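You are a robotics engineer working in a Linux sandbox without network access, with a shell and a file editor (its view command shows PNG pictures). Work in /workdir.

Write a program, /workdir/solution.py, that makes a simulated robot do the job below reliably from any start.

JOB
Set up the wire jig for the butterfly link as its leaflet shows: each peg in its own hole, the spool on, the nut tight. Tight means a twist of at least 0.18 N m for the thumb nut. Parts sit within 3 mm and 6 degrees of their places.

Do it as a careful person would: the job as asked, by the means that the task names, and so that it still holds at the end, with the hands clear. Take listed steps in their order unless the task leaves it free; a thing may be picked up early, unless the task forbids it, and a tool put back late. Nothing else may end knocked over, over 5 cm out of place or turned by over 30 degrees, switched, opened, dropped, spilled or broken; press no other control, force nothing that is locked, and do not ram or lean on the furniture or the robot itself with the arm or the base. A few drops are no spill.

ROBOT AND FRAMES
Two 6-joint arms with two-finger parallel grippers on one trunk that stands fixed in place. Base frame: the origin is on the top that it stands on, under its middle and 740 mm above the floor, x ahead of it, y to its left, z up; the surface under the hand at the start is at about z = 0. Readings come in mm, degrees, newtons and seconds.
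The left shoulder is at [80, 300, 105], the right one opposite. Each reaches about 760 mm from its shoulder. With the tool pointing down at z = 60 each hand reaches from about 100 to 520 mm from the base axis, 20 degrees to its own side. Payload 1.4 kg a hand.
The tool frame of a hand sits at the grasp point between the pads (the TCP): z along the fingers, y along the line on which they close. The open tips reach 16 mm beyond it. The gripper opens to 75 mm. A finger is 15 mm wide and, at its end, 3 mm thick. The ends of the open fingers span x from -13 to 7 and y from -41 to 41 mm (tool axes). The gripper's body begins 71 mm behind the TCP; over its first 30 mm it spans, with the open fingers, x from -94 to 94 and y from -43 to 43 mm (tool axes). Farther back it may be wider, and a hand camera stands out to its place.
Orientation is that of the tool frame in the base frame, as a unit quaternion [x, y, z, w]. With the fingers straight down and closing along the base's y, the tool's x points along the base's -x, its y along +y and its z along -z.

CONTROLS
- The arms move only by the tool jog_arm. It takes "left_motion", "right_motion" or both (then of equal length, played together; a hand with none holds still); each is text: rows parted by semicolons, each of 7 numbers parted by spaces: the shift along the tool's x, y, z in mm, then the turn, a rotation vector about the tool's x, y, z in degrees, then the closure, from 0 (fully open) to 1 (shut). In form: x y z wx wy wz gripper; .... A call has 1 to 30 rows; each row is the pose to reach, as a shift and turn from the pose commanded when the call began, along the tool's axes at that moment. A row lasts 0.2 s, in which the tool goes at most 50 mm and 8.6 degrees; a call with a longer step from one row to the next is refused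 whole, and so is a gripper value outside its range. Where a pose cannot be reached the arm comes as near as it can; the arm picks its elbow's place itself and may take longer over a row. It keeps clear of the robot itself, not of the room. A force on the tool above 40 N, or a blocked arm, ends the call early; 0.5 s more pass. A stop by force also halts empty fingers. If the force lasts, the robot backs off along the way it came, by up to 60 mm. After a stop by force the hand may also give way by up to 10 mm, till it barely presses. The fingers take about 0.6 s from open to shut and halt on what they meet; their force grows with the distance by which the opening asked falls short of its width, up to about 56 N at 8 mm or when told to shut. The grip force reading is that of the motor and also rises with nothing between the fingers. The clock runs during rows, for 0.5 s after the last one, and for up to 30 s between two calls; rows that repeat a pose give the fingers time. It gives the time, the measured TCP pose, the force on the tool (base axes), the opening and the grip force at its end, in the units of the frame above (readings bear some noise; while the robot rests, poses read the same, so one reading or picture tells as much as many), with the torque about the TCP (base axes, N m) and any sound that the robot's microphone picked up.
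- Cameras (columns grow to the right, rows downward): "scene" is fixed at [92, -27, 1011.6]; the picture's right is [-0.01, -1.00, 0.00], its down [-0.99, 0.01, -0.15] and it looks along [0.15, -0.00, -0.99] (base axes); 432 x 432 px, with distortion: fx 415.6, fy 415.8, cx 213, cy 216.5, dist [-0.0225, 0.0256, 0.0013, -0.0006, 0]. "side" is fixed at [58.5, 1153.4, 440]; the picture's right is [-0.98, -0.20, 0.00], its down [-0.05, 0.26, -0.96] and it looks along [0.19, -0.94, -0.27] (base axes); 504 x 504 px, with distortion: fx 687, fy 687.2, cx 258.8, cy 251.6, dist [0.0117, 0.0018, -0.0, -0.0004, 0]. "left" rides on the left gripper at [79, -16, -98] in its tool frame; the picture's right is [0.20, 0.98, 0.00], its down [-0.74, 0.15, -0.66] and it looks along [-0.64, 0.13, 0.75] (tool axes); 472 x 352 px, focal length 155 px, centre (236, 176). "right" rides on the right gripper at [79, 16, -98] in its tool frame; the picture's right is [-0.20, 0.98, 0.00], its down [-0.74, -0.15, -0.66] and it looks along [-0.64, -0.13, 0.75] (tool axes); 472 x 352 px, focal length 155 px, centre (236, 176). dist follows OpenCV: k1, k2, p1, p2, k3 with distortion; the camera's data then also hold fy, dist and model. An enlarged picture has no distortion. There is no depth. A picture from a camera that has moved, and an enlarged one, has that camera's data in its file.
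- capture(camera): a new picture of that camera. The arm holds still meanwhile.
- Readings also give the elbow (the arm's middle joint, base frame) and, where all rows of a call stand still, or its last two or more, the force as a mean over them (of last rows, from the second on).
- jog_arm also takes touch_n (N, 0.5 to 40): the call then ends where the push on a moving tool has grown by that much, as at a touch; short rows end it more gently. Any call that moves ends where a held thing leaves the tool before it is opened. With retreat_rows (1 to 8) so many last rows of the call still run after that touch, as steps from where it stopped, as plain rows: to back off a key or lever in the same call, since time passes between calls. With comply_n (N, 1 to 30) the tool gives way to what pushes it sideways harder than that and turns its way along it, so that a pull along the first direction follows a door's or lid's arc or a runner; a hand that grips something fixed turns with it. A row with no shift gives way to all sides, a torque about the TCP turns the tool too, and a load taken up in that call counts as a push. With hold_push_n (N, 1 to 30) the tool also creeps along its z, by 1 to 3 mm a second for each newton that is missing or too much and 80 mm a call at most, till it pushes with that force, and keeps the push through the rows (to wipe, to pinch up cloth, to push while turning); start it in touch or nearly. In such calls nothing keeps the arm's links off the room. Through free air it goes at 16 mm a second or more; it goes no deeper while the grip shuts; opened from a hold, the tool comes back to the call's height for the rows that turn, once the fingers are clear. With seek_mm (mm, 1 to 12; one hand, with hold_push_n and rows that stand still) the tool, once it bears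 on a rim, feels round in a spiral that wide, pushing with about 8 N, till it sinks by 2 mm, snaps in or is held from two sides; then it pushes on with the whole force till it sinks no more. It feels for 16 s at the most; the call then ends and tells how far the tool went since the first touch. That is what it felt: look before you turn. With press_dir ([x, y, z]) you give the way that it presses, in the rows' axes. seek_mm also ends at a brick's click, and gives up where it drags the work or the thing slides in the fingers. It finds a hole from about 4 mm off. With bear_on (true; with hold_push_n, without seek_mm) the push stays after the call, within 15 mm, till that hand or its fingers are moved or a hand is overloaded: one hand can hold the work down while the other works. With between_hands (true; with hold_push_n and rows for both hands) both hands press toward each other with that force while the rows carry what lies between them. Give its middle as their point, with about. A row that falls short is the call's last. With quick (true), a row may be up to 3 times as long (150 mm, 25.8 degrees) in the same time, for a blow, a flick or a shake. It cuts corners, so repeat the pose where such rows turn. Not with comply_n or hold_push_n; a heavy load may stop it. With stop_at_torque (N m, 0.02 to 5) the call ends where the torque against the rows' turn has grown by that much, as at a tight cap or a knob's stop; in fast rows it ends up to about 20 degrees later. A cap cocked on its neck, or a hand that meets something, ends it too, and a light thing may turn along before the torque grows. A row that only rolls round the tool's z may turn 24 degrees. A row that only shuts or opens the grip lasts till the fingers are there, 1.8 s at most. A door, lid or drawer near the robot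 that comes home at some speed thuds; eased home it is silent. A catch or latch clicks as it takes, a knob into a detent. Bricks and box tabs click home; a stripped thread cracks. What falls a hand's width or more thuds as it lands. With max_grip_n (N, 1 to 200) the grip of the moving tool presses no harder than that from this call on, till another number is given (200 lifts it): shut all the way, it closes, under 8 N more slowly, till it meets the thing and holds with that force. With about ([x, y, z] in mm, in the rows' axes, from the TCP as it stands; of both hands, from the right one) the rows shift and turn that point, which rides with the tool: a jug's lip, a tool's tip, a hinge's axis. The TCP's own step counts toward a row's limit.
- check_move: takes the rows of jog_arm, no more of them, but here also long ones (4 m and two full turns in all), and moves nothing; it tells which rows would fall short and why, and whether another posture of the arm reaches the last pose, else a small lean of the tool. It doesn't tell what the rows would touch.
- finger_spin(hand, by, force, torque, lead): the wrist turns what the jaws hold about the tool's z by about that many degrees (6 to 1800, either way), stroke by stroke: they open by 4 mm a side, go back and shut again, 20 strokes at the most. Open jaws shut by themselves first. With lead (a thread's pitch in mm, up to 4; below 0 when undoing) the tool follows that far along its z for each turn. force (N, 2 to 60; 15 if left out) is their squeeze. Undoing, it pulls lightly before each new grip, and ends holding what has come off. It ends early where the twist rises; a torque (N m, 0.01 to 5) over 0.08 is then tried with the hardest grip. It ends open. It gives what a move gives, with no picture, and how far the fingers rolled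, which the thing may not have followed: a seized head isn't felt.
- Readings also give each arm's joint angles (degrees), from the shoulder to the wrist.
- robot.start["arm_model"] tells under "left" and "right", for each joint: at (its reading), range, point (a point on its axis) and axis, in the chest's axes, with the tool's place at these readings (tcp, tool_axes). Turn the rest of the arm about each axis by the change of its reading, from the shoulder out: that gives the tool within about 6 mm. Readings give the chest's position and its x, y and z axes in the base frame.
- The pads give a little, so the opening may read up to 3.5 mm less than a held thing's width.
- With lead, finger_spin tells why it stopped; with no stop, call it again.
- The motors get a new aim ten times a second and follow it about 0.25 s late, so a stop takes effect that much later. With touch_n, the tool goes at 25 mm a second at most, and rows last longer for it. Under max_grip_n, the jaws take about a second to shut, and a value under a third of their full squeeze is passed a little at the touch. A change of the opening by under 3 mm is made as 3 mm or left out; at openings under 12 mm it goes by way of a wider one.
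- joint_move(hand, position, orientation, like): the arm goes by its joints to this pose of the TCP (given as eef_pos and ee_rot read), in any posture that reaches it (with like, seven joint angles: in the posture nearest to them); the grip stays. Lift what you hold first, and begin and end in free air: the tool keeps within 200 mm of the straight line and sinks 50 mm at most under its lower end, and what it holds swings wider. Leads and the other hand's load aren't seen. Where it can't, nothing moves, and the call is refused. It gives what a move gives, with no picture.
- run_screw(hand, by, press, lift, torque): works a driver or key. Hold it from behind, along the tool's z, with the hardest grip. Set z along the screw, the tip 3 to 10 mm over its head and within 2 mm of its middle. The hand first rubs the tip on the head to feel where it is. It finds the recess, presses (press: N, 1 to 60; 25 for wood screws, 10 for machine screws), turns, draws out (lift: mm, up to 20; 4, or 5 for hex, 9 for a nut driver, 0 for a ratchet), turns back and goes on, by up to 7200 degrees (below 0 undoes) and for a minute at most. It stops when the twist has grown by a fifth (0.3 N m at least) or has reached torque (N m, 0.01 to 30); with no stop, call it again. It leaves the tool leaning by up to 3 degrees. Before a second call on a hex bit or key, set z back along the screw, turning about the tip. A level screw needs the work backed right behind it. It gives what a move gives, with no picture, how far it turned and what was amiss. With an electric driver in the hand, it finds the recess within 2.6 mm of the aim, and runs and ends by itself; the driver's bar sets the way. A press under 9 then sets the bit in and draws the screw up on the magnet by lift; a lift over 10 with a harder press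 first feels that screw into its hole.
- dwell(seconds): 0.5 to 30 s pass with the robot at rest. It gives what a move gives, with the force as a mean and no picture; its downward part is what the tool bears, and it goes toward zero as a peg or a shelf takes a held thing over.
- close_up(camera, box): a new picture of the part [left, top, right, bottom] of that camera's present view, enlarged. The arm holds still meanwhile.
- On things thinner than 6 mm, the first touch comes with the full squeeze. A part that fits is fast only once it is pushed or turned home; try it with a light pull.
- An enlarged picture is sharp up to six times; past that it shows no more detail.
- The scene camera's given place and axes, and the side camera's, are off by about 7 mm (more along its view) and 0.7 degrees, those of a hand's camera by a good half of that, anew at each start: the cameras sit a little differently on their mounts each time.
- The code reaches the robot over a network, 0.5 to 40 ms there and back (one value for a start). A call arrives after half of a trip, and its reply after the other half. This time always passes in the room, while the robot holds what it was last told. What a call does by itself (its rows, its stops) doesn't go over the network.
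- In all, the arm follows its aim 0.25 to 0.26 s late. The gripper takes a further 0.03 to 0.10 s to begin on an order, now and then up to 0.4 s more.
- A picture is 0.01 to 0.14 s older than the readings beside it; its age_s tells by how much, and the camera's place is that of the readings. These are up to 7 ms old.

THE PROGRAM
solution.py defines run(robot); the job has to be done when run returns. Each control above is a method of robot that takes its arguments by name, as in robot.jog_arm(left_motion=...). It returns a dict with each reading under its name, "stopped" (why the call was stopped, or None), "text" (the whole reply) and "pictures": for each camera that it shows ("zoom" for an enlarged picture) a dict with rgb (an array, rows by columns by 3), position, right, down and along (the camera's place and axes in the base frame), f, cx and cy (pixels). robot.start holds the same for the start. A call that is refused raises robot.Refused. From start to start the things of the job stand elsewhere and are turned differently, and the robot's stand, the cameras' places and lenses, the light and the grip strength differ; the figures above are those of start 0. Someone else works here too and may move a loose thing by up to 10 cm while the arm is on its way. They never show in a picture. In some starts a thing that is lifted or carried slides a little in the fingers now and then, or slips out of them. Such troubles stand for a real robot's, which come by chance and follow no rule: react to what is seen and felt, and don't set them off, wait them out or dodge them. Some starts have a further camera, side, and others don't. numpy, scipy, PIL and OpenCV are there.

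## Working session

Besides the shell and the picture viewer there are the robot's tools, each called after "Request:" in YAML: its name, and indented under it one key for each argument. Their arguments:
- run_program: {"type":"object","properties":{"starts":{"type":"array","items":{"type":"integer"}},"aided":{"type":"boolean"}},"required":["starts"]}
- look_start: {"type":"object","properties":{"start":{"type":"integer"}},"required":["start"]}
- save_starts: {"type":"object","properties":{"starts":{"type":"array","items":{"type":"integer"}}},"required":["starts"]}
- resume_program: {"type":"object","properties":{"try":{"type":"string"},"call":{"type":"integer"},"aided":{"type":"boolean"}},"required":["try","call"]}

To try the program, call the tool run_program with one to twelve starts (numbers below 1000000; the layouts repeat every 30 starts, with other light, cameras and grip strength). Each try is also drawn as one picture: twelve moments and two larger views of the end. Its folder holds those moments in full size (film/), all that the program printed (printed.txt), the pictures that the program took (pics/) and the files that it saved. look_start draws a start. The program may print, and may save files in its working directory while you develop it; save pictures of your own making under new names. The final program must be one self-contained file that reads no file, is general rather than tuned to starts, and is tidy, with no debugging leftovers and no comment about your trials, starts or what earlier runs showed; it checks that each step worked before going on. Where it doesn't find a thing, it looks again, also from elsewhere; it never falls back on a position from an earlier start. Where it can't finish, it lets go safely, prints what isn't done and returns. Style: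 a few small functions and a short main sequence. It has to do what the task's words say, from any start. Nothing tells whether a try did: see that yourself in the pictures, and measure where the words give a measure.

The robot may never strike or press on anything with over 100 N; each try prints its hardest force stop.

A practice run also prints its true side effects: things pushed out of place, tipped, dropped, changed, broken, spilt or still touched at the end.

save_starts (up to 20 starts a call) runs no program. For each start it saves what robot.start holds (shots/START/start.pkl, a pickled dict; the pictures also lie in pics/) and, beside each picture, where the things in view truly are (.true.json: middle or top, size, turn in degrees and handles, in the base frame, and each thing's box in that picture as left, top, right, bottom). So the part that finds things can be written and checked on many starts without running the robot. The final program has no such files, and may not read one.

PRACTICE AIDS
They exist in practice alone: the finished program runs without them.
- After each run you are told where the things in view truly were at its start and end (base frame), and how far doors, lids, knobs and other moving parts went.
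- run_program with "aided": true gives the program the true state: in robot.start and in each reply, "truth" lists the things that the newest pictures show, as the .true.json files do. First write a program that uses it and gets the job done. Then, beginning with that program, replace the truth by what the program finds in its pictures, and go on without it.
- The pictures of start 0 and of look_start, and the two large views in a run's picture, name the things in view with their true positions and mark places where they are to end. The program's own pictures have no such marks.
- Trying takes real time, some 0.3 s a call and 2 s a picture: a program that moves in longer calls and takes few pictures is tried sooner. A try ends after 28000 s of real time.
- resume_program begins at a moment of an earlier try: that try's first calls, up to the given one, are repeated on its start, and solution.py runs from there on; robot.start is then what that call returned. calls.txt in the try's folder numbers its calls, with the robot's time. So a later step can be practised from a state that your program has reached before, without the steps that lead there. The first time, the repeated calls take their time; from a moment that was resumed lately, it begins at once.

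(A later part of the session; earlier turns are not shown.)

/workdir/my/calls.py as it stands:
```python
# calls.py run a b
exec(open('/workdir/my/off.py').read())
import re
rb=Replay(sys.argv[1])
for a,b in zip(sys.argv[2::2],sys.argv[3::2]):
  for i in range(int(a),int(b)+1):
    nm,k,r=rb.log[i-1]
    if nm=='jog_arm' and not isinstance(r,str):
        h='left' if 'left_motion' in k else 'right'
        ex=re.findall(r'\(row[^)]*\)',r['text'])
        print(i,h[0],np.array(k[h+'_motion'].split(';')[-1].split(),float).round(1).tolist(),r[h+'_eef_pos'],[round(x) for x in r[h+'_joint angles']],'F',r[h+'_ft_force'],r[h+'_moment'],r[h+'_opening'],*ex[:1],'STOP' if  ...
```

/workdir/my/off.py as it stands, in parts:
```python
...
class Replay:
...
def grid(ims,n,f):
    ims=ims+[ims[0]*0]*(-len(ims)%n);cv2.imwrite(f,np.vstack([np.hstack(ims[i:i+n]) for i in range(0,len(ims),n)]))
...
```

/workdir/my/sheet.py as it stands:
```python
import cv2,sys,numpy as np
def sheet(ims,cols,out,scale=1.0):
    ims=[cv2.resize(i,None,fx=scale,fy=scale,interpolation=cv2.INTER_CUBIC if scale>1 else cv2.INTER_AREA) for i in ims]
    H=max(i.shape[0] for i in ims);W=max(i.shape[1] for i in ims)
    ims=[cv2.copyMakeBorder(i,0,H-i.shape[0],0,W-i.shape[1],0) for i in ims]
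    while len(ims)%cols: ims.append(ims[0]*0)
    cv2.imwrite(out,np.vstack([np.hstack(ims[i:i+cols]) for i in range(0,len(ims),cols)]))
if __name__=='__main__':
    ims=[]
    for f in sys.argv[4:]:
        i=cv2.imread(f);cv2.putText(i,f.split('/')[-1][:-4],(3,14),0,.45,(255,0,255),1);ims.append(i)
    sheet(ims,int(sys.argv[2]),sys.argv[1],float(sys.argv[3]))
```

Request:
run_program:
  starts: [20,21,22,23,24,25,26,27,28,29]

```text
start 20: the program ran to its end; ended at 1004 s after 711 calls; force stops 0; side effects: none; picture: runs/028_start20/film.png
truly, at the start (base frame, mm): small blue peg middle [281.0, -267.0, 15.0], turned 178.0 degrees; small blue peg middle [157.0, -151.0, 15.0], turned 106.0 degrees; small blue peg middle [469.0, 42.0, 25.0], turned -94.0 degrees; small blue peg middle [231.0, 21.0, 25.0], turned 179.0 degrees; medium red peg middle [490.0, -24.0, 25.0], turned -179.0 degrees; medium red peg middle [411.0, -289.0, 15.0], turned 17.0 degrees; large yellow peg middle [164.0, -233.0, 15.0], turned 117.0 degrees; large yellow peg middle [393.0, -206.0, 25.0], turned 162.0 degrees; copper wire spool middle [453.0, 122.0, 25.0], turned -138.0 degrees; brake collar middle [418.0, 244.0, 15.0], turned 161.0 degrees; thumb nut middle [293.0, 248.0, 17.0], turned -140.0 degrees; short white ring cone middle [601.0, -436.0, 28.0], turned -101.0 degrees; green project board middle [364.0, -8.0, 13.0], turned -101.0 degrees; tall white ring cone middle [639.0, -398.0, 40.0], turned -101.0 degrees; teal t-shirt middle [256.0, -539.0, 36.0], its own corners (two of the hem, then the upper outer ends) [[245.0, -618.0, 5.0], [251.0, -545.0, 5.0], [362.0, -510.0, 5.0], [170.0, -578.0, 5.0]], the middle of its top edge [295.0,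 -461.0, 9.0], 20% lying open; white basket middle [265.0, -544.0, 43.0], turned -11.0 degrees
truly, at the end (base frame, mm): small blue peg middle [282.0, -73.0, 32.0], turned 148.0 degrees; small blue peg middle [311.0, -23.0, 32.0], turned 104.0 degrees; small blue peg middle [304.0, 33.0, 32.0], turned -109.0 degrees; small blue peg middle [346.0, -30.0, 32.0], turned 76.0 degrees; medium red peg middle [272.0, -34.0, 32.0], turned -88.0 degrees; medium red peg middle [279.0, 2.0, 32.0], turned 46.0 degrees; large yellow peg middle [335.0, 9.0, 32.0], turned -77.0 degrees; large yellow peg middle [321.0, -62.0, 32.0], turned 177.0 degrees; copper wire spool middle [331.0, 80.0, 43.0], turned 125.0 degrees; brake collar middle [331.0, 80.0, 62.0], turned 180.0 degrees; thumb nut middle [331.0, 80.0, 74.0], turned -147.0 degrees; teal t-shirt middle [256.0, -539.0, 36.0], its own corners (two of the hem, then the upper outer ends) [[245.0, -618.0, 5.0], [251.0, -545.0, 5.0], [362.0, -510.0, 5.0], [170.0, -578.0, 5.0]], the middle of its top edge [295.0, -461.0, 9.0], 20% lying open; white basket middle [265.0, -544.0, 43.0], turned -11.0 degrees

start 21: the program ran to its end; ended at 1246 s after 819 calls; force stops 0; side effects: none; picture: runs/028_start21/film.png
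truly, at the start (base frame, mm): small blue peg middle [165.0, 73.0, 15.0], turned -128.0 degrees; small blue peg middle [250.0, -196.0, 15.0], turned -51.0 degrees; small blue peg middle [452.0, -105.0, 25.0], turned -115.0 degrees; small blue peg middle [154.0, -44.0, 15.0], turned -27.0 degrees; medium red peg middle [366.0, -13.0, 25.0], turned 175.0 degrees; medium red peg middle [365.0, -241.0, 10.0], turned -2.0 degrees; large yellow peg middle [183.0, -155.0, 23.0], turned 79.0 degrees; large yellow peg middle [404.0, -42.0, 25.0], turned -135.0 degrees; copper wire spool middle [430.0, 272.0, 25.0], turned -13.0 degrees; brake collar middle [315.0, 240.0, 15.0], turned 56.0 degrees; thumb nut middle [220.0, 263.0, 17.0], turned 140.0 degrees; short white ring cone middle [601.0, -343.0, 28.0], turned -97.0 degrees; teal t-shirt middle [264.0, -468.0, 36.0], its own corners (two of the hem, then the upper outer ends) [[258.0, -548.0, 5.0], [259.0, -475.0, 5.0], [368.0, -432.0, 5.0], [181.0, -513.0, 5.0]], the middle of its top edge [297.0, -388.0, 9.0], 20% lying open; white basket middle [273.0, -473.0, 43.0], turned -7.0 degrees; wire jig middle [287.0, 82.0, 46.0], turned -97.0 degrees; tall white ring cone middle [637.0, -302.0, 40.0], turned -97.0 degrees
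truly, at the end (base frame, mm): small blue peg middle [283.0, 50.0, 32.0], turned -113.0 degrees; small blue peg middle [258.0, -1.0, 32.0], turned -81.0 degrees; small blue peg middle [272.0, 106.0, 32.0], turned -84.0 degrees; small blue peg middle [319.0, 46.0, 32.0], turned -5.0 degrees; medium red peg middle [250.0, 72.0, 32.0], turned -140.0 degrees; medium red peg middle [245.0, 37.0, 32.0], turned 52.0 degrees; large yellow peg middle [297.0, 12.0, 32.0], turned -5.0 degrees; large yellow peg middle [306.0, 84.0, 32.0], turned -119.0 degrees; copper wire spool middle [296.0, 154.0, 43.0], turned -14.0 degrees; brake collar middle [296.0, 154.0, 62.0], turned 56.0 degrees; thumb nut middle [297.0, 154.0, 74.0], turned 70.0 degrees; teal t-shirt middle [264.0, -468.0, 36.0], its own corners (two of the hem, then the upper outer ends) [[258.0, -548.0, 5.0], [259.0, -475.0, 5.0], [368.0, -432.0, 5.0], [181.0, -513.0, 5.0]], the middle of its top edge [297.0, -388.0, 9.0], 20% lying open; white basket middle [273.0, -473.0, 43.0], turned -7.0 degrees; wire jig middle [287.0, 82.0, 46.0], turned -97.0 degrees
yellow: the yellow is not where it was
yellow: the yellow is not where it was

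start 22: the program ran to its end; ended at 1179 s after 779 calls; force stops 0; side effects: none; picture: runs/028_start22/film.png
truly, at the start (base frame, mm): small blue peg middle [205.0, 89.0, 15.0], turned 163.0 degrees; small blue peg middle [236.0, -140.0, 25.0], turned 31.0 degrees; small blue peg middle [468.0, -72.0, 25.0], turned 68.0 degrees; small blue peg middle [166.0, -131.0, 15.0], turned -66.0 degrees; medium red peg middle [421.0, -133.0, 25.0], turned -88.0 degrees; medium red peg middle [407.0, -247.0, 25.0], turned 108.0 degrees; large yellow peg middle [248.0, -252.0, 15.0], turned 118.0 degrees; large yellow peg middle [477.0, -30.0, 25.0], turned 119.0 degrees; copper wire spool middle [444.0, 171.0, 25.0], turned 69.0 degrees; brake collar middle [250.0, 176.0, 15.0], turned -48.0 degrees; thumb nut middle [300.0, 304.0, 7.0], turned 81.0 degrees; short white ring cone middle [622.0, -400.0, 28.0], turned -97.0 degrees; teal t-shirt middle [283.0, -524.0, 36.0], its own corners (two of the hem, then the upper outer ends) [[277.0, -603.0, 5.0], [279.0, -530.0, 5.0], [387.0, -488.0, 5.0], [200.0, -568.0, 5.0]], the middle of its top edge [317.0, -443.0, 9.0], 20% lying open; white basket middle [292.0, -528.0, 43.0], turned -7.0 degrees; tall white ring cone middle [657.0, -359.0, 40.0], turned -97.0 degrees; wire jig middle [309.0, 27.0, 46.0], turned -97.0 degrees
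truly, at the end (base frame, mm): small blue peg middle [306.0, -5.0, 32.0], turned 171.0 degrees; small blue peg middle [280.0, -56.0, 32.0], turned 91.0 degrees; small blue peg middle [295.0, 51.0, 32.0], turned 83.0 degrees; small blue peg middle [341.0, -10.0, 32.0], turned 29.0 degrees; medium red peg middle [272.0, 18.0, 32.0], turned -13.0 degrees; medium red peg middle [268.0, -18.0, 32.0], turned 168.0 degrees; large yellow peg middle [328.0, 28.0, 32.0], turned 86.0 degrees; large yellow peg middle [318.0, -43.0, 32.0], turned 133.0 degrees; copper wire spool middle [319.0, 99.0, 43.0], turned 36.0 degrees; brake collar middle [319.0, 99.0, 62.0], turned -3.0 degrees; thumb nut middle [319.0, 99.0, 74.0], turned 0.0 degrees; teal t-shirt middle [283.0, -524.0, 36.0], its own corners (two of the hem, then the upper outer ends) [[277.0, -603.0, 5.0], [279.0, -530.0, 5.0], [387.0, -488.0, 5.0], [200.0, -568.0, 5.0]], the middle of its top edge [317.0, -443.0, 9.0], 20% lying open; white basket middle [292.0, -528.0, 43.0], turned -7.0 degrees
red: the red is not where it was

start 23: the program ran to its end; ended at 911 s after 636 calls; force stops 0; side effects: none; picture: runs/028_start23/film.png
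truly, at the start (base frame, mm): small blue peg middle [116.0, -23.0, 15.0], turned -125.0 degrees; small blue peg middle [149.0, -79.0, 25.0], turned -34.0 degrees; small blue peg middle [361.0, -57.0, 25.0], turned 88.0 degrees; small blue peg middle [205.0, -237.0, 15.0], turned 72.0 degrees; medium red peg middle [310.0, 163.0, 25.0], turned 171.0 degrees; medium red peg middle [354.0, -202.0, 15.0], turned -3.0 degrees; large yellow peg middle [142.0, -240.0, 15.0], turned 1.0 degrees; large yellow peg middle [413.0, 12.0, 25.0], turned -178.0 degrees; copper wire spool middle [398.0, 244.0, 25.0], turned 152.0 degrees; brake collar middle [254.0, 228.0, 15.0], turned 158.0 degrees; thumb nut middle [160.0, 222.0, 17.0], turned 132.0 degrees; short white ring cone middle [585.0, -312.0, 28.0], turned -91.0 degrees; teal t-shirt middle [262.0, -473.0, 36.0], its own corners (two of the hem, then the upper outer ends) [[265.0, -552.0, 5.0], [259.0, -480.0, 5.0], [362.0, -426.0, 5.0], [184.0, -526.0, 5.0]], the middle of its top edge [287.0, -389.0, 9.0], 20% lying open; short brown ring cone middle [598.0, 378.0, 28.0], turned -91.0 degrees; tall white ring cone middle [616.0, -268.0, 40.0], turned -91.0 degrees; white basket middle [272.0, -476.0, 43.0], turned -1.0 degrees
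truly, at the end (base frame, mm): small blue peg middle [226.0, 45.0, 32.0], turned -111.0 degrees; small blue peg middle [262.0, 44.0, 32.0], turned -80.0 degrees; small blue peg middle [209.0, 99.0, 32.0], turned 104.0 degrees; small blue peg middle [207.0, -9.0, 32.0], turned 118.0 degrees; medium red peg middle [190.0, 64.0, 32.0], turned 65.0 degrees; medium red peg middle [190.0, 28.0, 32.0], turned 103.0 degrees; large yellow peg middle [243.0, 8.0, 32.0], turned -45.0 degrees; large yellow peg middle [245.0, 81.0, 32.0], turned -147.0 degrees; copper wire spool middle [228.0, 150.0, 43.0], turned -133.0 degrees; brake collar middle [228.0, 150.0, 62.0], turned 175.0 degrees; thumb nut middle [228.0, 150.0, 74.0], turned 121.0 degrees; teal t-shirt middle [262.0, -473.0, 36.0], its own corners (two of the hem, then the upper outer ends) [[265.0, -552.0, 5.0], [259.0, -480.0, 5.0], [362.0, -426.0, 5.0], [184.0, -526.0, 5.0]], the middle of its top edge [287.0, -389.0, 9.0], 20% lying open; white basket middle [272.0, -476.0, 43.0], turned -1.0 degrees; wire jig middle [227.0, 77.0, 46.0], turned -91.0 degrees

start 24: the program ran to its end; ended at 1394 s after 907 calls; force stops 0; side effects: none; picture: runs/028_start24/film.png
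truly, at the start (base frame, mm): small blue peg middle [188.0, -116.0, 25.0], turned 54.0 degrees; small blue peg middle [218.0, -182.0, 25.0], turned 8.0 degrees; small blue peg middle [373.0, 61.0, 25.0], turned 36.0 degrees; small blue peg middle [187.0, -266.0, 25.0], turned 53.0 degrees; medium red peg middle [387.0, -210.0, 25.0], turned -4.0 degrees; medium red peg middle [397.0, -400.0, 10.0], turned -19.0 degrees; large yellow peg middle [203.0, -345.0, 15.0], turned 32.0 degrees; large yellow peg middle [393.0, -292.0, 25.0], turned 42.0 degrees; copper wire spool middle [366.0, 154.0, 25.0], turned -178.0 degrees; brake collar middle [290.0, 184.0, 15.0], turned -175.0 degrees; thumb nut middle [179.0, 120.0, 7.0], turned -56.0 degrees; green project board middle [330.0, -66.0, 13.0], turned -96.0 degrees; short white ring cone middle [603.0, -472.0, 28.0], turned -96.0 degrees; tall white ring cone middle [638.0, -431.0, 40.0], turned -96.0 degrees; wire jig middle [282.0, -53.0, 46.0], turned -96.0 degrees; wire jig leaflet middle [600.0, -77.0, 133.0], turned -95.0 degrees
truly, at the end (base frame, mm): small blue peg middle [278.0, -85.0, 32.0], turned 38.0 degrees; small blue peg middle [266.0, -30.0, 32.0], turned 54.0 degrees; small blue peg middle [254.0, -137.0, 32.0], turned 116.0 degrees; small blue peg middle [314.0, -89.0, 32.0], turned 114.0 degrees; medium red peg middle [244.0, -64.0, 32.0], turned 73.0 degrees; medium red peg middle [240.0, -99.0, 32.0], turned 28.0 degrees; large yellow peg middle [292.0, -123.0, 32.0], turned 108.0 degrees; large yellow peg middle [300.0, -52.0, 32.0], turned 87.0 degrees; copper wire spool middle [290.0, 19.0, 43.0], turned -163.0 degrees; brake collar middle [289.0, 19.0, 62.0], turned -129.0 degrees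; thumb nut middle [289.0, 19.0, 74.0], turned -9.0 degrees; teal t-shirt middle [268.0, -604.0, 36.0], its own corners (two of the hem, then the upper outer ends) [[264.0, -683.0, 5.0], [264.0, -611.0, 5.0], [371.0, -566.0, 5.0], [186.0, -650.0, 5.0]], the middle of its top edge [300.0, -523.0, 9.0], 20% lying open; white basket middle [277.0, -608.0, 43.0], turned -6.0 degrees; green project board middle [330.0, -66.0, 13.0], turned -96.0 degrees; wire jig middle [281.0, -53.0, 46.0], turned -96.0 degrees
blue: the blue sits badly in the fingers
blue: stopped in row 1 (right hand): the held thing left the tool; the commanded pose is now the measured one
blue: stopped in row 4 (right hand): the held thing left the tool; the commanded pose is now the measured one
blue: the blue is not in the fingers
collar: it is not clear how the collar lies

start 25: the program ran to its end; ended at 993 s after 684 calls; force stops 0; side effects: none; picture: runs/028_start25/film.png
truly, at the start (base frame, mm): small blue peg middle [185.0, -91.0, 15.0], turned 10.0 degrees; small blue peg middle [328.0, -166.0, 15.0], turned 16.0 degrees; small blue peg middle [444.0, -80.0, 25.0], turned 10.0 degrees; small blue peg middle [213.0, 98.0, 15.0], turned -74.0 degrees; medium red peg middle [455.0, -33.0, 25.0], turned 174.0 degrees; medium red peg middle [359.0, -134.0, 29.0], turned -101.0 degrees; large yellow peg middle [245.0, -164.0, 15.0], turned -101.0 degrees; large yellow peg middle [429.0, -132.0, 25.0], turned -174.0 degrees; copper wire spool middle [488.0, 154.0, 25.0], turned 163.0 degrees; brake collar middle [483.0, 351.0, 13.0], turned -37.0 degrees; thumb nut middle [345.0, 395.0, 7.0], turned 53.0 degrees; teal t-shirt middle [267.0, -428.0, 36.0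], its own corners (two of the hem, then the upper outer ends) [[257.0, -506.0, 5.0], [262.0, -434.0, 5.0], [373.0, -398.0, 5.0], [181.0, -467.0, 5.0]], the middle of its top edge [306.0, -350.0, 9.0], 20% lying open; wire jig middle [327.0, 120.0, 46.0], turned -101.0 degrees; white basket middle [276.0, -432.0, 43.0], turned -11.0 degrees; short white ring cone middle [612.0, -324.0, 28.0], turned -101.0 degrees; short grey ring cone middle [591.0, -432.0, 28.0], turned -101.0 degrees
truly, at the end (base frame, mm): small blue peg middle [356.0, 81.0, 32.0], turned -8.0 degrees; small blue peg middle [293.0, 39.0, 32.0], turned -14.0 degrees; small blue peg middle [314.0, 145.0, 32.0], turned 40.0 degrees; small blue peg middle [321.0, 89.0, 32.0], turned -69.0 degrees; medium red peg middle [289.0, 113.0, 32.0], turned -141.0 degrees; medium red peg middle [282.0, 78.0, 32.0], turned -26.0 degrees; large yellow peg middle [345.0, 120.0, 32.0], turned -71.0 degrees; large yellow peg middle [331.0, 49.0, 32.0], turned -129.0 degrees; copper wire spool middle [341.0, 191.0, 43.0], turned 75.0 degrees; brake collar middle [341.0, 191.0, 62.0], turned 139.0 degrees; thumb nut middle [341.0, 191.0, 74.0], turned -28.0 degrees; teal t-shirt middle [267.0, -428.0, 36.0], its own corners (two of the hem, then the upper outer ends) [[257.0, -506.0, 5.0], [262.0, -434.0, 5.0], [373.0, -398.0, 5.0], [181.0, -467.0, 5.0]], the middle of its top edge [306.0, -350.0, 9.0], 20% lying open; white basket middle [276.0, -432.0, 43.0], turned -11.0 degrees; wire jig middle [327.0, 120.0, 46.0], turned -101.0 degrees
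collar: the collar is not in its place

start 26: the program ran to its end; ended at 1686 s after 1000 calls; force stops 0; side effects: none; picture: runs/028_start26/film.png
truly, at the start (base frame, mm): small blue peg middle [405.0, -363.0, 15.0], turned 141.0 degrees; small blue peg middle [159.0, -89.0, 7.0], turned 67.0 degrees; small blue peg middle [425.0, -18.0, 25.0], turned 93.0 degrees; small blue peg middle [185.0, -137.0, 15.0], turned -38.0 degrees; medium red peg middle [460.0, -99.0, 25.0], turned 69.0 degrees; medium red peg middle [458.0, -337.0, 15.0], turned -120.0 degrees; large yellow peg middle [293.0, -406.0, 13.0], turned -48.0 degrees; large yellow peg middle [469.0, -146.0, 25.0], turned 95.0 degrees; copper wire spool middle [382.0, 81.0, 25.0], turned -44.0 degrees; brake collar middle [227.0, 134.0, 15.0], turned -136.0 degrees; thumb nut middle [143.0, 113.0, 17.0], turned 52.0 degrees; short brown ring cone middle [563.0, 291.0, 28.0], turned -76.0 degrees; short beige ring cone middle [536.0, 398.0, 28.0], turned -76.0 degrees; tall brown ring cone middle [581.0, 342.0, 40.0], turned -76.0 degrees; green project board middle [333.0, -91.0, 13.0], turned -76.0 degrees; wire jig middle [282.0, -95.0, 46.0], turned -76.0 degrees
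truly, at the end (base frame, mm): small blue peg middle [325.0, -117.0, 32.0], turned -128.0 degrees; small blue peg middle [285.0, -183.0, 32.0], turned -175.0 degrees; small blue peg middle [260.0, -78.0, 32.0], turned 108.0 degrees; small blue peg middle [290.0, -126.0, 32.0], turned -40.0 degrees; medium red peg middle [251.0, -117.0, 32.0], turned 53.0 degrees; medium red peg middle [259.0, -152.0, 32.0], turned 153.0 degrees; large yellow peg middle [316.0, -157.0, 32.0], turned 156.0 degrees; large yellow peg middle [299.0, -87.0, 32.0], turned 19.0 degrees; copper wire spool middle [265.0, -24.0, 43.0], turned -7.0 degrees; brake collar middle [265.0, -24.0, 62.0], turned -46.0 degrees; thumb nut middle [265.0, -24.0, 74.0], turned 164.0 degrees; green project board middle [333.0, -90.0, 13.0], turned -76.0 degrees; wire jig middle [282.0, -94.0, 46.0], turned -76.0 degrees; teal t-shirt middle [459.0, -618.0, 36.0], its own corners (two of the hem, then the upper outer ends) [[482.0, -693.0, 5.0], [457.0, -625.0, 5.0], [543.0, -546.0, 5.0], [397.0, -689.0, 5.0]], the middle of its top edge [461.0, -531.0, 9.0], 20% lying open; white basket middle [469.0, -618.0, 43.0], turned 14.0 degrees; short beige ring cone middle [536.0, 398.0, 28.0], turned -76.0 degrees
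yellow: the yellow is not where it was
yellow: the yellow is not where it was
yellow: the yellow is not where it was
yellow: the left hand did not get there
yellow: it is not clear how the yellow lies
spool: the spool is not where it was

start 27: the program ran to its end; ended at 35 s after 22 calls; force stops 0; side effects: none; picture: runs/028_start27/film.png
truly, at the start (base frame, mm): small blue peg middle [166.0, 57.0, 15.0], turned 171.0 degrees; small blue peg middle [228.0, -12.0, 25.0], turned 66.0 degrees; small blue peg middle [437.0, 103.0, 25.0], turned 142.0 degrees; small blue peg middle [218.0, 52.0, 25.0], turned 125.0 degrees; medium red peg middle [400.0, 173.0, 25.0], turned -159.0 degrees; medium red peg middle [365.0, -106.0, 10.0], turned -13.0 degrees; large yellow peg middle [232.0, -121.0, 15.0], turned -110.0 degrees; large yellow peg middle [472.0, -11.0, 25.0], turned -137.0 degrees; copper wire spool middle [452.0, 244.0, 25.0], turned 154.0 degrees; brake collar middle [429.0, 407.0, 15.0], turned 75.0 degrees; thumb nut middle [205.0, 394.0, 7.0], turned 6.0 degrees; teal t-shirt middle [342.0, -365.0, 36.0], its own corners (two of the hem, then the upper outer ends) [[345.0, -444.0, 5.0], [339.0, -372.0, 5.0], [442.0, -318.0, 5.0], [264.0, -418.0, 5.0]], the middle of its top edge [367.0, -281.0, 9.0], 20% lying open; white basket middle [352.0, -368.0, 43.0], turned -1.0 degrees; wire jig middle [307.0, 185.0, 46.0], turned -91.0 degrees; green project board middle [357.0, 177.0, 13.0], turned -91.0 degrees; wire jig leaflet middle [628.0, 181.0, 133.0], turned -92.0 degrees
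truly, at the end (base frame, mm): small blue peg middle [166.0, 57.0, 15.0], turned 171.0 degrees; small blue peg middle [228.0, -12.0, 25.0], turned 66.0 degrees; small blue peg middle [437.0, 103.0, 25.0], turned 142.0 degrees; small blue peg middle [218.0, 52.0, 25.0], turned 125.0 degrees; medium red peg middle [400.0, 173.0, 25.0], turned -159.0 degrees; medium red peg middle [365.0, -106.0, 10.0], turned -13.0 degrees; large yellow peg middle [232.0, -121.0, 15.0], turned -110.0 degrees; large yellow peg middle [472.0, -11.0, 25.0], turned -137.0 degrees; copper wire spool middle [452.0, 244.0, 25.0], turned 154.0 degrees; brake collar middle [429.0, 407.0, 15.0], turned 75.0 degrees; thumb nut middle [205.0, 394.0, 7.0], turned 6.0 degrees; teal t-shirt middle [342.0, -365.0, 36.0], its own corners (two of the hem, then the upper outer ends) [[345.0, -444.0, 5.0], [339.0, -372.0, 5.0], [442.0, -318.0, 5.0], [264.0, -418.0, 5.0]], the middle of its top edge [367.0, -281.0, 9.0], 20% lying open; white basket middle [352.0, -368.0, 43.0], turned -1.0 degrees; wire jig middle [307.0, 185.0, 46.0], turned -91.0 degrees; green project board middle [357.0, 177.0, 13.0], turned -91.0 degrees
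Stopped: the right hand did not get there.
Not fitted: blue, blue, blue, blue, yellow, yellow, red, red, spool, collar, nut

start 28: the program ran to its end; ended at 1683 s after 1118 calls; force stops 0; side effects: none; picture: runs/028_start28/film.png
truly, at the start (base frame, mm): small blue peg middle [297.0, -312.0, 15.0], turned -117.0 degrees; small blue peg middle [194.0, -161.0, 25.0], turned 159.0 degrees; small blue peg middle [410.0, 89.0, 25.0], turned 107.0 degrees; small blue peg middle [293.0, -273.0, 7.0], turned -139.0 degrees; medium red peg middle [402.0, -4.0, 25.0], turned 93.0 degrees; medium red peg middle [377.0, -247.0, 20.0], turned -97.0 degrees; large yellow peg middle [172.0, -223.0, 25.0], turned 117.0 degrees; large yellow peg middle [403.0, -208.0, 25.0], turned -45.0 degrees; copper wire spool middle [426.0, 212.0, 25.0], turned 149.0 degrees; brake collar middle [336.0, 294.0, 5.0], turned 169.0 degrees; thumb nut middle [200.0, 215.0, 11.0], turned 88.0 degrees; short white ring cone middle [593.0, -400.0, 28.0], turned -97.0 degrees; tall white ring cone middle [628.0, -359.0, 40.0], turned -97.0 degrees; teal t-shirt middle [256.0, -528.0, 36.0], its own corners (two of the hem, then the upper outer ends) [[251.0, -607.0, 5.0], [251.0, -534.0, 5.0], [359.0, -491.0, 5.0], [173.0, -573.0, 5.0]], the middle of its top edge [288.0, -447.0, 9.0], 20% lying open; white basket middle [264.0, -532.0, 43.0], turned -7.0 degrees; short brown ring cone middle [675.0, 285.0, 28.0], turned -97.0 degrees
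truly, at the end (base frame, mm): small blue peg middle [272.0, -9.0, 32.0], turned -56.0 degrees; small blue peg middle [308.0, -14.0, 32.0], turned -157.0 degrees; small blue peg middle [261.0, 46.0, 32.0], turned 93.0 degrees; small blue peg middle [248.0, -61.0, 32.0], turned -127.0 degrees; medium red peg middle [239.0, 13.0, 32.0], turned 49.0 degrees; medium red peg middle [234.0, -23.0, 32.0], turned -51.0 degrees; large yellow peg middle [286.0, -47.0, 32.0], turned -168.0 degrees; large yellow peg middle [294.0, 24.0, 32.0], turned -46.0 degrees; copper wire spool middle [285.0, 95.0, 43.0], turned 126.0 degrees; brake collar middle [285.0, 95.0, 62.0], turned 125.0 degrees; thumb nut middle [285.0, 95.0, 74.0], turned -88.0 degrees; teal t-shirt middle [256.0, -528.0, 36.0], its own corners (two of the hem, then the upper outer ends) [[251.0, -607.0, 5.0], [251.0, -534.0, 5.0], [359.0, -491.0, 5.0], [173.0, -573.0, 5.0]], the middle of its top edge [288.0, -447.0, 9.0], 20% lying open; white basket middle [264.0, -532.0, 43.0], turned -7.0 degrees
blue: stopped in row 3 (right hand): the held thing left the tool; the commanded pose is now the measured one
blue: the right hand did not get there
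red: the right hand did not get there
spool: stopped in row 4 (left hand): the held thing left the tool; the commanded pose is now the measured one
nut: stopped in row 10 (left hand): the held thing left the tool; the commanded pose is now the measured one
nut: the right hand did not get there
nut: the right hand did not get there
nut: the right hand did not get there
nut: the right hand did not get there

start 29: the program ran to its end; ended at 1012 s after 715 calls; force stops 0; side effects: none; picture: runs/028_start29/film.png
truly, at the start (base frame, mm): small blue peg middle [199.0, -35.0, 25.0], turned -163.0 degrees; small blue peg middle [176.0, 0.0, 15.0], turned 33.0 degrees; small blue peg middle [430.0, -127.0, 25.0], turned 41.0 degrees; small blue peg middle [233.0, -146.0, 25.0], turned 118.0 degrees; medium red peg middle [457.0, -70.0, 25.0], turned -11.0 degrees; medium red peg middle [384.0, -175.0, 29.0], turned -82.0 degrees; large yellow peg middle [280.0, -277.0, 15.0], turned -90.0 degrees; large yellow peg middle [421.0, 1.0, 25.0], turned -12.0 degrees; copper wire spool middle [362.0, 108.0, 25.0], turned -171.0 degrees; brake collar middle [247.0, 320.0, 9.0], turned 150.0 degrees; thumb nut middle [137.0, 203.0, 7.0], turned -49.0 degrees; teal t-shirt middle [393.0, -483.0, 36.0], its own corners (two of the hem, then the upper outer ends) [[409.0, -561.0, 5.0], [391.0, -491.0, 5.0], [484.0, -421.0, 5.0], [325.0, -548.0, 5.0]], the middle of its top edge [404.0, -397.0, 9.0], 20% lying open; white basket middle [403.0, -485.0, 43.0], turned 8.0 degrees; short brown ring cone middle [590.0, 410.0, 28.0], turned -82.0 degrees; wire jig leaflet middle [579.0, 121.0, 133.0], turned -84.0 degrees; tall brown ring cone middle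 [613.0, 459.0, 40.0], turned -82.0 degrees
truly, at the end (base frame, mm): small blue peg middle [276.0, 23.0, 32.0], turned -148.0 degrees; small blue peg middle [312.0, 27.0, 32.0], turned 64.0 degrees; small blue peg middle [251.0, 73.0, 32.0], turned 84.0 degrees; small blue peg middle [265.0, -34.0, 32.0], turned 133.0 degrees; medium red peg middle [243.0, 0.0, 32.0], turned 110.0 degrees; medium red peg middle [238.0, 35.0, 32.0], turned 55.0 degrees; large yellow peg middle [299.0, -11.0, 32.0], turned 26.0 degrees; large yellow peg middle [289.0, 61.0, 32.0], turned -27.0 degrees; copper wire spool middle [261.0, 126.0, 43.0], turned -142.0 degrees; brake collar middle [261.0, 126.0, 62.0], turned 57.0 degrees; thumb nut middle [262.0, 127.0, 74.0], turned -35.0 degrees; teal t-shirt middle [393.0, -483.0, 36.0], its own corners (two of the hem, then the upper outer ends) [[409.0, -561.0, 5.0], [391.0, -491.0, 5.0], [484.0, -421.0, 5.0], [325.0, -548.0, 5.0]], the middle of its top edge [404.0, -397.0, 9.0], 20% lying open; white basket middle [403.0, -485.0, 43.0], turned 8.0 degrees; wire jig middle [271.0, 55.0, 46.0], turned -82.0 degrees
```

```bash
cd /workdir && cp -r src my/src_v7 && cat runs/028_start27/notes.txt | cut -c1-220; python3 my/calls.py 028_start27 1 22 | cut -c1-260; sed -n '1,/^def look_around/p' src/s5_cell.py; grep -h TWISTS runs/028_start2*/notes.txt | cut -c1-200
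```

```text
21 TROUBLE final the right hand did not get there
1 l [248.5, 132.1, -88.9, -13.5, -24.7, -53.3, 0.0] [147.2, 427.7, 219.4] [-55, -35, 0, 107, 80, 90, 0] F [0.6, 0.0, -0.2] [0.05, -0.01, 0.03] 75.1 
2 r [249.0, -131.5, -88.5, 13.5, -24.7, 53.3, 0.0] [154.4, -409.1, 215.6] [-53, -35, 0, 108, 83, 86, 0] F [5.9, 8.9, 1.3] [-0.86, 0.49, 0.34] 74.2 
5 l [156.3, -295.2, 2.5, 26.5, 15.6, 83.0, 0.0] [312.0, 147.0, 144.4] [31, 8, 0, 91, 74, 89, -1] F [-1.3, 0.8, -0.9] [0.05, -0.01, 0.0] 75.1 
8 l [13.2, 12.9, -7.5, 11.3, -4.8, 57.4, 0.0] [308.3, 163.7, 148.3] [30, 1, 0, 97, 75, 78, -58] F [1.3, -1.3, 1.2] [0.01, -0.03, 0.04] 75.1 
11 l [-10.0, -7.4, 1.1, -29.2, 1.5, -114.3, 0.0] [299.0, 151.8, 150.3] [31, 2, 0, 95, 77, 102, 56] F [-1.1, 0.7, -1.0] [-0.03, -0.01, 0.0] 75.1 
14 l [27.9, 34.3, 9.5, 16.6, -20.9, 39.5, 0.0] [255.9, 173.2, 132.8] [39, -27, 0, 126, 52, 105, 21] F [0.5, -0.1, 0.2] [-0.03, 0.02, 0.03] 75.1 
17 l [-57.5, -1.7, 15.5, 16.8, 22.2, 39.6, 0.0] [319.7, 153.4, 153.1] [32, 6, 0, 91, 74, 88, -24] F [-0.2, 0.9, -0.6] [0.02, 0.01, 0.02] 75.1 
20 l [307.7, 13.7, -115.4, -33.7, -9.8, -106.0, 0.0] [154.0, 436.8, 221.9] [-54, -32, 0, 106, 80, 91, -2] F [0.2, 0.1, 0.8] [0.02, -0.01, -0.01] 75.1 
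21 r [87.9, 381.2, -1.5, -33.7, 1.1, -73.4, 0.0] [412.7, -147.5, 176.0] [24, 13, 0, 79, 64, 91, -2] F [-1.7, -0.6, -0.6] [-0.01, 0.01, -0.04] 75.1 
22 r [312.2, -142.0, -177.7, 33.4, -1.8, 72.8, 0.0] [168.7, -409.0, 215.2] [-53, -35, 0, 108, 80, 82, -2] F [7.4, 12.1, 3.5] [-1.29, 0.58, 0.55] 73.8 
# ---------------------------------------------------------------- the robot in its room

class Cell:
    """The robot, its latest readings and what is known of the things before it."""

    def __init__(self, robot):
        self.robot, self.state = robot, robot.start
        self.base, self.scene_pose, self.parts = np.eye(4), np.eye(4), []
        self.attempt, self.failures = np.eye(4), []
        self.arms = [Arm(self, "left"), Arm(self, "right")]

    def other(self, arm):
        return self.arms[arm is self.arms[0]]

    def loose(self, kind):
        return [part for part in self.parts if part.kind == kind and not part.fitted]

    def call(self, control, **arguments):
        try:
            reply = getattr(self.robot, control)(**arguments)
        except self.robot.Refused as refusal:
            raise Trouble(f"{control} was refused: {refusal}") from refusal
        if "left_eef_pos" in reply:
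            self.state = reply
        return reply


def postures_over(arm, place, slants):
    """For each swing and pitch, a posture about so from which the hand's camera overlooks the place."""
    hand = hand_spheres(OPEN, arm.side)
    for swing, pitch in slants:
        for scale, extra in itertools.product((1, .6, .3), (0, 10, 20, -20)):
            pose = tool_pose(place, heading_from(arm, place) + swing * scale, pitch + extra) @ shift([-25, 0, -115])
            joints = arm.solve(pose, margin=5.)
            if joints is not None and clearance(arm, joints, hand) > 25:
                yield joints
                break


def finger_outline():
    """Points on the open fingers' outline in the tool frame, and the outline's direction there."""
    corners = np.array([[7, 7.35, -10.8], [7, 2.7, TIP], [7, 0, TIP], [-5, 0, TIP], [-28.5, 0, -14]]) + [0, OPEN / 2, 0]
    edges = [np.c_[np.linspace(a, b, count + 2)[1:-1] * [1, sign, 1], np.tile(unit(a - b) * [sign, 1, sign], (count, 1))]
             for sign in (1, -1) for a, b, count in zip(corners, corners[1:], (16, 3, 8, 16))]
    return np.hsplit(np.vstack(edges), 2)


def find_lens(arm, views):
    """The camera's pose in the tool frame, from the fingers' outline against several backgrounds."""
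    view, (points, along), error = views[0], finger_outline(), np.zeros(6)
    view.rgb, view.pose = np.mean([other.rgb for other in views], axis=0), arm.mount
    normals = unit(view.pixels(points + along) - view.pixels(points))[:, ::-1] * [1, -1]
    local, light = apply(inv(arm.mount), points), np.log(view.smooth.mean(2) + 10)
    for step in (2.5, .8):
        trials = error[:3] + step * np.array(list(itertools.product(range(-6, 7), repeat=3))) * [1, 1, 1.5]
        pixels = view.project(local - trials[:, None])
        contrast = sample(light, pixels + 3 * step * normals) - sample(light, pixels - 3 * step * normals)
        error[:3] = trials[np.tanh(3 * contrast).mean(1).argmax()]

    def seen(values):
        return view.project(apply(inv(screw(values)), local))

    for reach in (5, 3, 2):
        pixels = seen(error)
        offsets, clear = edge_offsets(view, pixels, normals, reach)
        error = least_squares(lambda values: np.r_[2 * clear * (((seen(values) - pixels) * normals).sum(1) - offsets),
                                                   values / np.repeat([8, .3], 3)], error, loss="soft_l1").x
    return arm.mount @ screw(error)


def fit_errors(cell, sights):
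    """Find the robot's place and each arm's offsets from sights of the jig."""
    base = cell.base
    spread = np.r_[25, 25, 1, np.tile([1.2, .5, 1.2, 2.5, 2.5, 2.5, 2, 1, 2.5, .4, .4, .4, 4, 4, 4], 2)]

    def adopt(values):
        cell.base = base @ screw([*values[:2], 0, 0, 0, values[2]])
        for arm, own in zip(cell.arms, values[3:].reshape(2, -1)):
            arm.offsets, arm.tool_error = own[:6], screw(own[6:12])
            arm.stand_error = own[12:] + (arm.home_pose - arm.chain(arm.home + arm.offsets)[0])[:3, 3]

    def errors(values):
        adopt(values)
        misses = [unscrew(inv(view.arm.corrected(view.reading, view.joints)) @ view.pose @ inv(view.arm.lens)) for view in sights]
        return np.r_[values / spread, (misses / np.array([.6, .6, .6, .2, .25, .4])).ravel()]

    adopt(least_squares(errors, np.zeros(len(spread)), loss="soft_l1", f_scale=2.).x)


def calibrate(cell):
    """Let each hand's camera look at its fingers and at the jig, and learn the arm's errors from that."""
    sights = []
    for arm in cell.arms:
        fingers, before = [], len(sights)
        for joints in postures_over(arm, HOLES.mean(0), ((0, 8), (-60, 15), (60, 15), (15, 35), (-25, 0))):
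            travel(arm, joints)
            fingers.append(look_at_hand(arm, [0, 0, 10], 58))
            doubt = 25 if len(sights) > before else 70
            view = look(cell, arm, HOLES.mean(0), 60 + doubt)
            if len(register(view, doubt, (30, 10))) >= 31:
                sights.append(view)
                fit_errors(cell, sights)
        park(arm)
        if len(sights) < before + 2:
            raise Trouble(f"the {arm.name} camera did not see the jig")
        arm.lens = find_lens(arm, fingers)
        fit_errors(cell, sights)


def follow_jig(cell):
    """With both arms out of the way, see anew where the jig is, since it may slide."""
    for arm in cell.arms:
        park(arm)
    view = look(cell, None, HOLES.mean(0), 90)
    if len(register(view, 9, (4, .3))) >= 12:
        moved = view.pose @ inv(cell.scene_pose)
        moved = screw([*(apply(moved, HOLES) - HOLES).mean(0)[:2], 0, 0, 0, unscrew(moved)[5]])
        note('jig moved', unscrew(moved))  #dbg
        cell.base, cell.scene_pose = moved @ cell.base, moved @ cell.scene_pose


def look_around(cell):
706 TWISTS 0.31 [0, 0.15, 0.27, 0.2, 0.14, 0.13, 0.07, 0.06, -0.03, -0.09, -0.02, 0.09, 0.07, 0.25, 0.3, 0.27, 0.37, 0.35]
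814 TWISTS 0.31 [0, 0.27, 0.29, 0.33, 0.35]
774 TWISTS 0.30 [0, 0.11, 0.11, 0.04, -0.05, 0.04, 0.17, 0.22, 0.27, 0.29, 0.33, 0.33]
631 TWISTS 0.31 [0, 0.26, 0.28, 0.32, 0.35]
902 TWISTS 0.31 [0, 0.2, 0.27, 0.23, 0.27, 0.31, 0.35]
679 TWISTS 0.31 [0, 0.24, 0.27, 0.38, 0.37]
995 TWISTS 0.31 [0, 0.06, 0.21, 0.22, 0.22, 0.28, 0.3, 0.33, 0.34]
1113 TWISTS 0.31 [0, 0.06, 0.05, 0.02, -0.02, -0.1, -0.04, 0.1, 0.2, 0.16, 0.3, 0.31, 0.34]
710 TWISTS 0.31 [0, 0.18, 0.24, 0.24, 0.23, 0.18, 0.14, 0.13, 0.05, -0.04, 0.01, 0.12, 0.18, 0.24, 0.33, 0.36]
```

```bash
cd /workdir && ls runs/028_start27 runs/028_start27/film | head -40; python3 - <<'EOF'
exec(open('/workdir/my/off.py').read())
rb=Replay('028_start27')
ims=[cv2.resize(p['rgb'][...,::-1],(600,600 if k in('scene','side') else 448)) for k,p in rb.start['pictures'].items()]
ims=[np.pad(i,((0,600-len(i)),(0,0),(0,0))) for i in ims];print(list(rb.start['pictures']))
grid(ims,2,'my/a.png');print(rb.log[1][2]['text'][:600]);print(rb.log[20][2]['text'][:600])
EOF
```

```text
runs/028_start27:
calls.txt
film
film.png
head.pkl
log000.pkl
notes.txt
pics
points.pkl
printed.txt
solution.py

runs/028_start27/film:
00_0s.png
01_6s.png
02_6s.png
03_12s.png
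04_12s.png
05_19s.png
06_19s.png
07_26s.png
08_26s.png
09_35s.png
10_35s.png
11_35s.png
['scene', 'right', 'left', 'side']
time: 6.0
left_eef_pos: [147.4, 427.1, 219.2]
left_ee_rot: [-0.453, 0.86, 0.11, 0.21]
left_ft_force: [0.5, -0.2, 0.2]
left_moment: [0.03, -0.01, 0.02]
left_opening: 75.1
left_gripper_force: 0.0
left_joint angles: [-55.5, -35.2, 0.0, 107.4, 80.4, 89.9, 0.0]
left_elbow: [-15.1, 190.9, 321.1]
right_eef_pos: [154.4, -409.1, 215.6]
right_ee_rot: [0.43, 0.877, -0.068, 0.206]
right_ft_force: [5.9, 8.9, 1.3]
right_moment: [-0.86, 0.49, 0.34]
right_opening: 74.2
right_gripper_force: 0.0
right_joint angles: [-53.3, -35.3, 0.0, 107.7, 82.8, 86.3, -0.3]
right_elbow: [-19.1, -193.9, 321.0]
right joints all
time: 30.9
left_eef_pos: [154.1, 436.7, 221.9]
left_ee_rot: [-0.431, 0.872, 0.114, 0.203]
left_ft_force: [0.6, 0.9, 0.4]
left_moment: [0.0, -0.02, -0.03]
left_opening: 75.1
left_gripper_force: 0.0
left_joint angles: [-54.3, -32.3, 0.0, 105.6, 79.7, 90.6, -1.8]
left_elbow: [-11.0, 201.9, 328.1]
right_eef_pos: [412.7, -147.5, 176.0]
right_ee_rot: [-0.215, 0.955, 0.034, 0.203]
right_ft_force: [-1.7, -0.6, -0.6]
right_moment: [-0.01, 0.01, -0.04]
right_opening: 75.1
right_gripper_force: 0.1
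right_joint angles: [23.9, 13.3, 0.0, 78.6, 64.4, 90.7, -1.7]
right_elbow: [134.0, -266.9, 362.1]
right join
```

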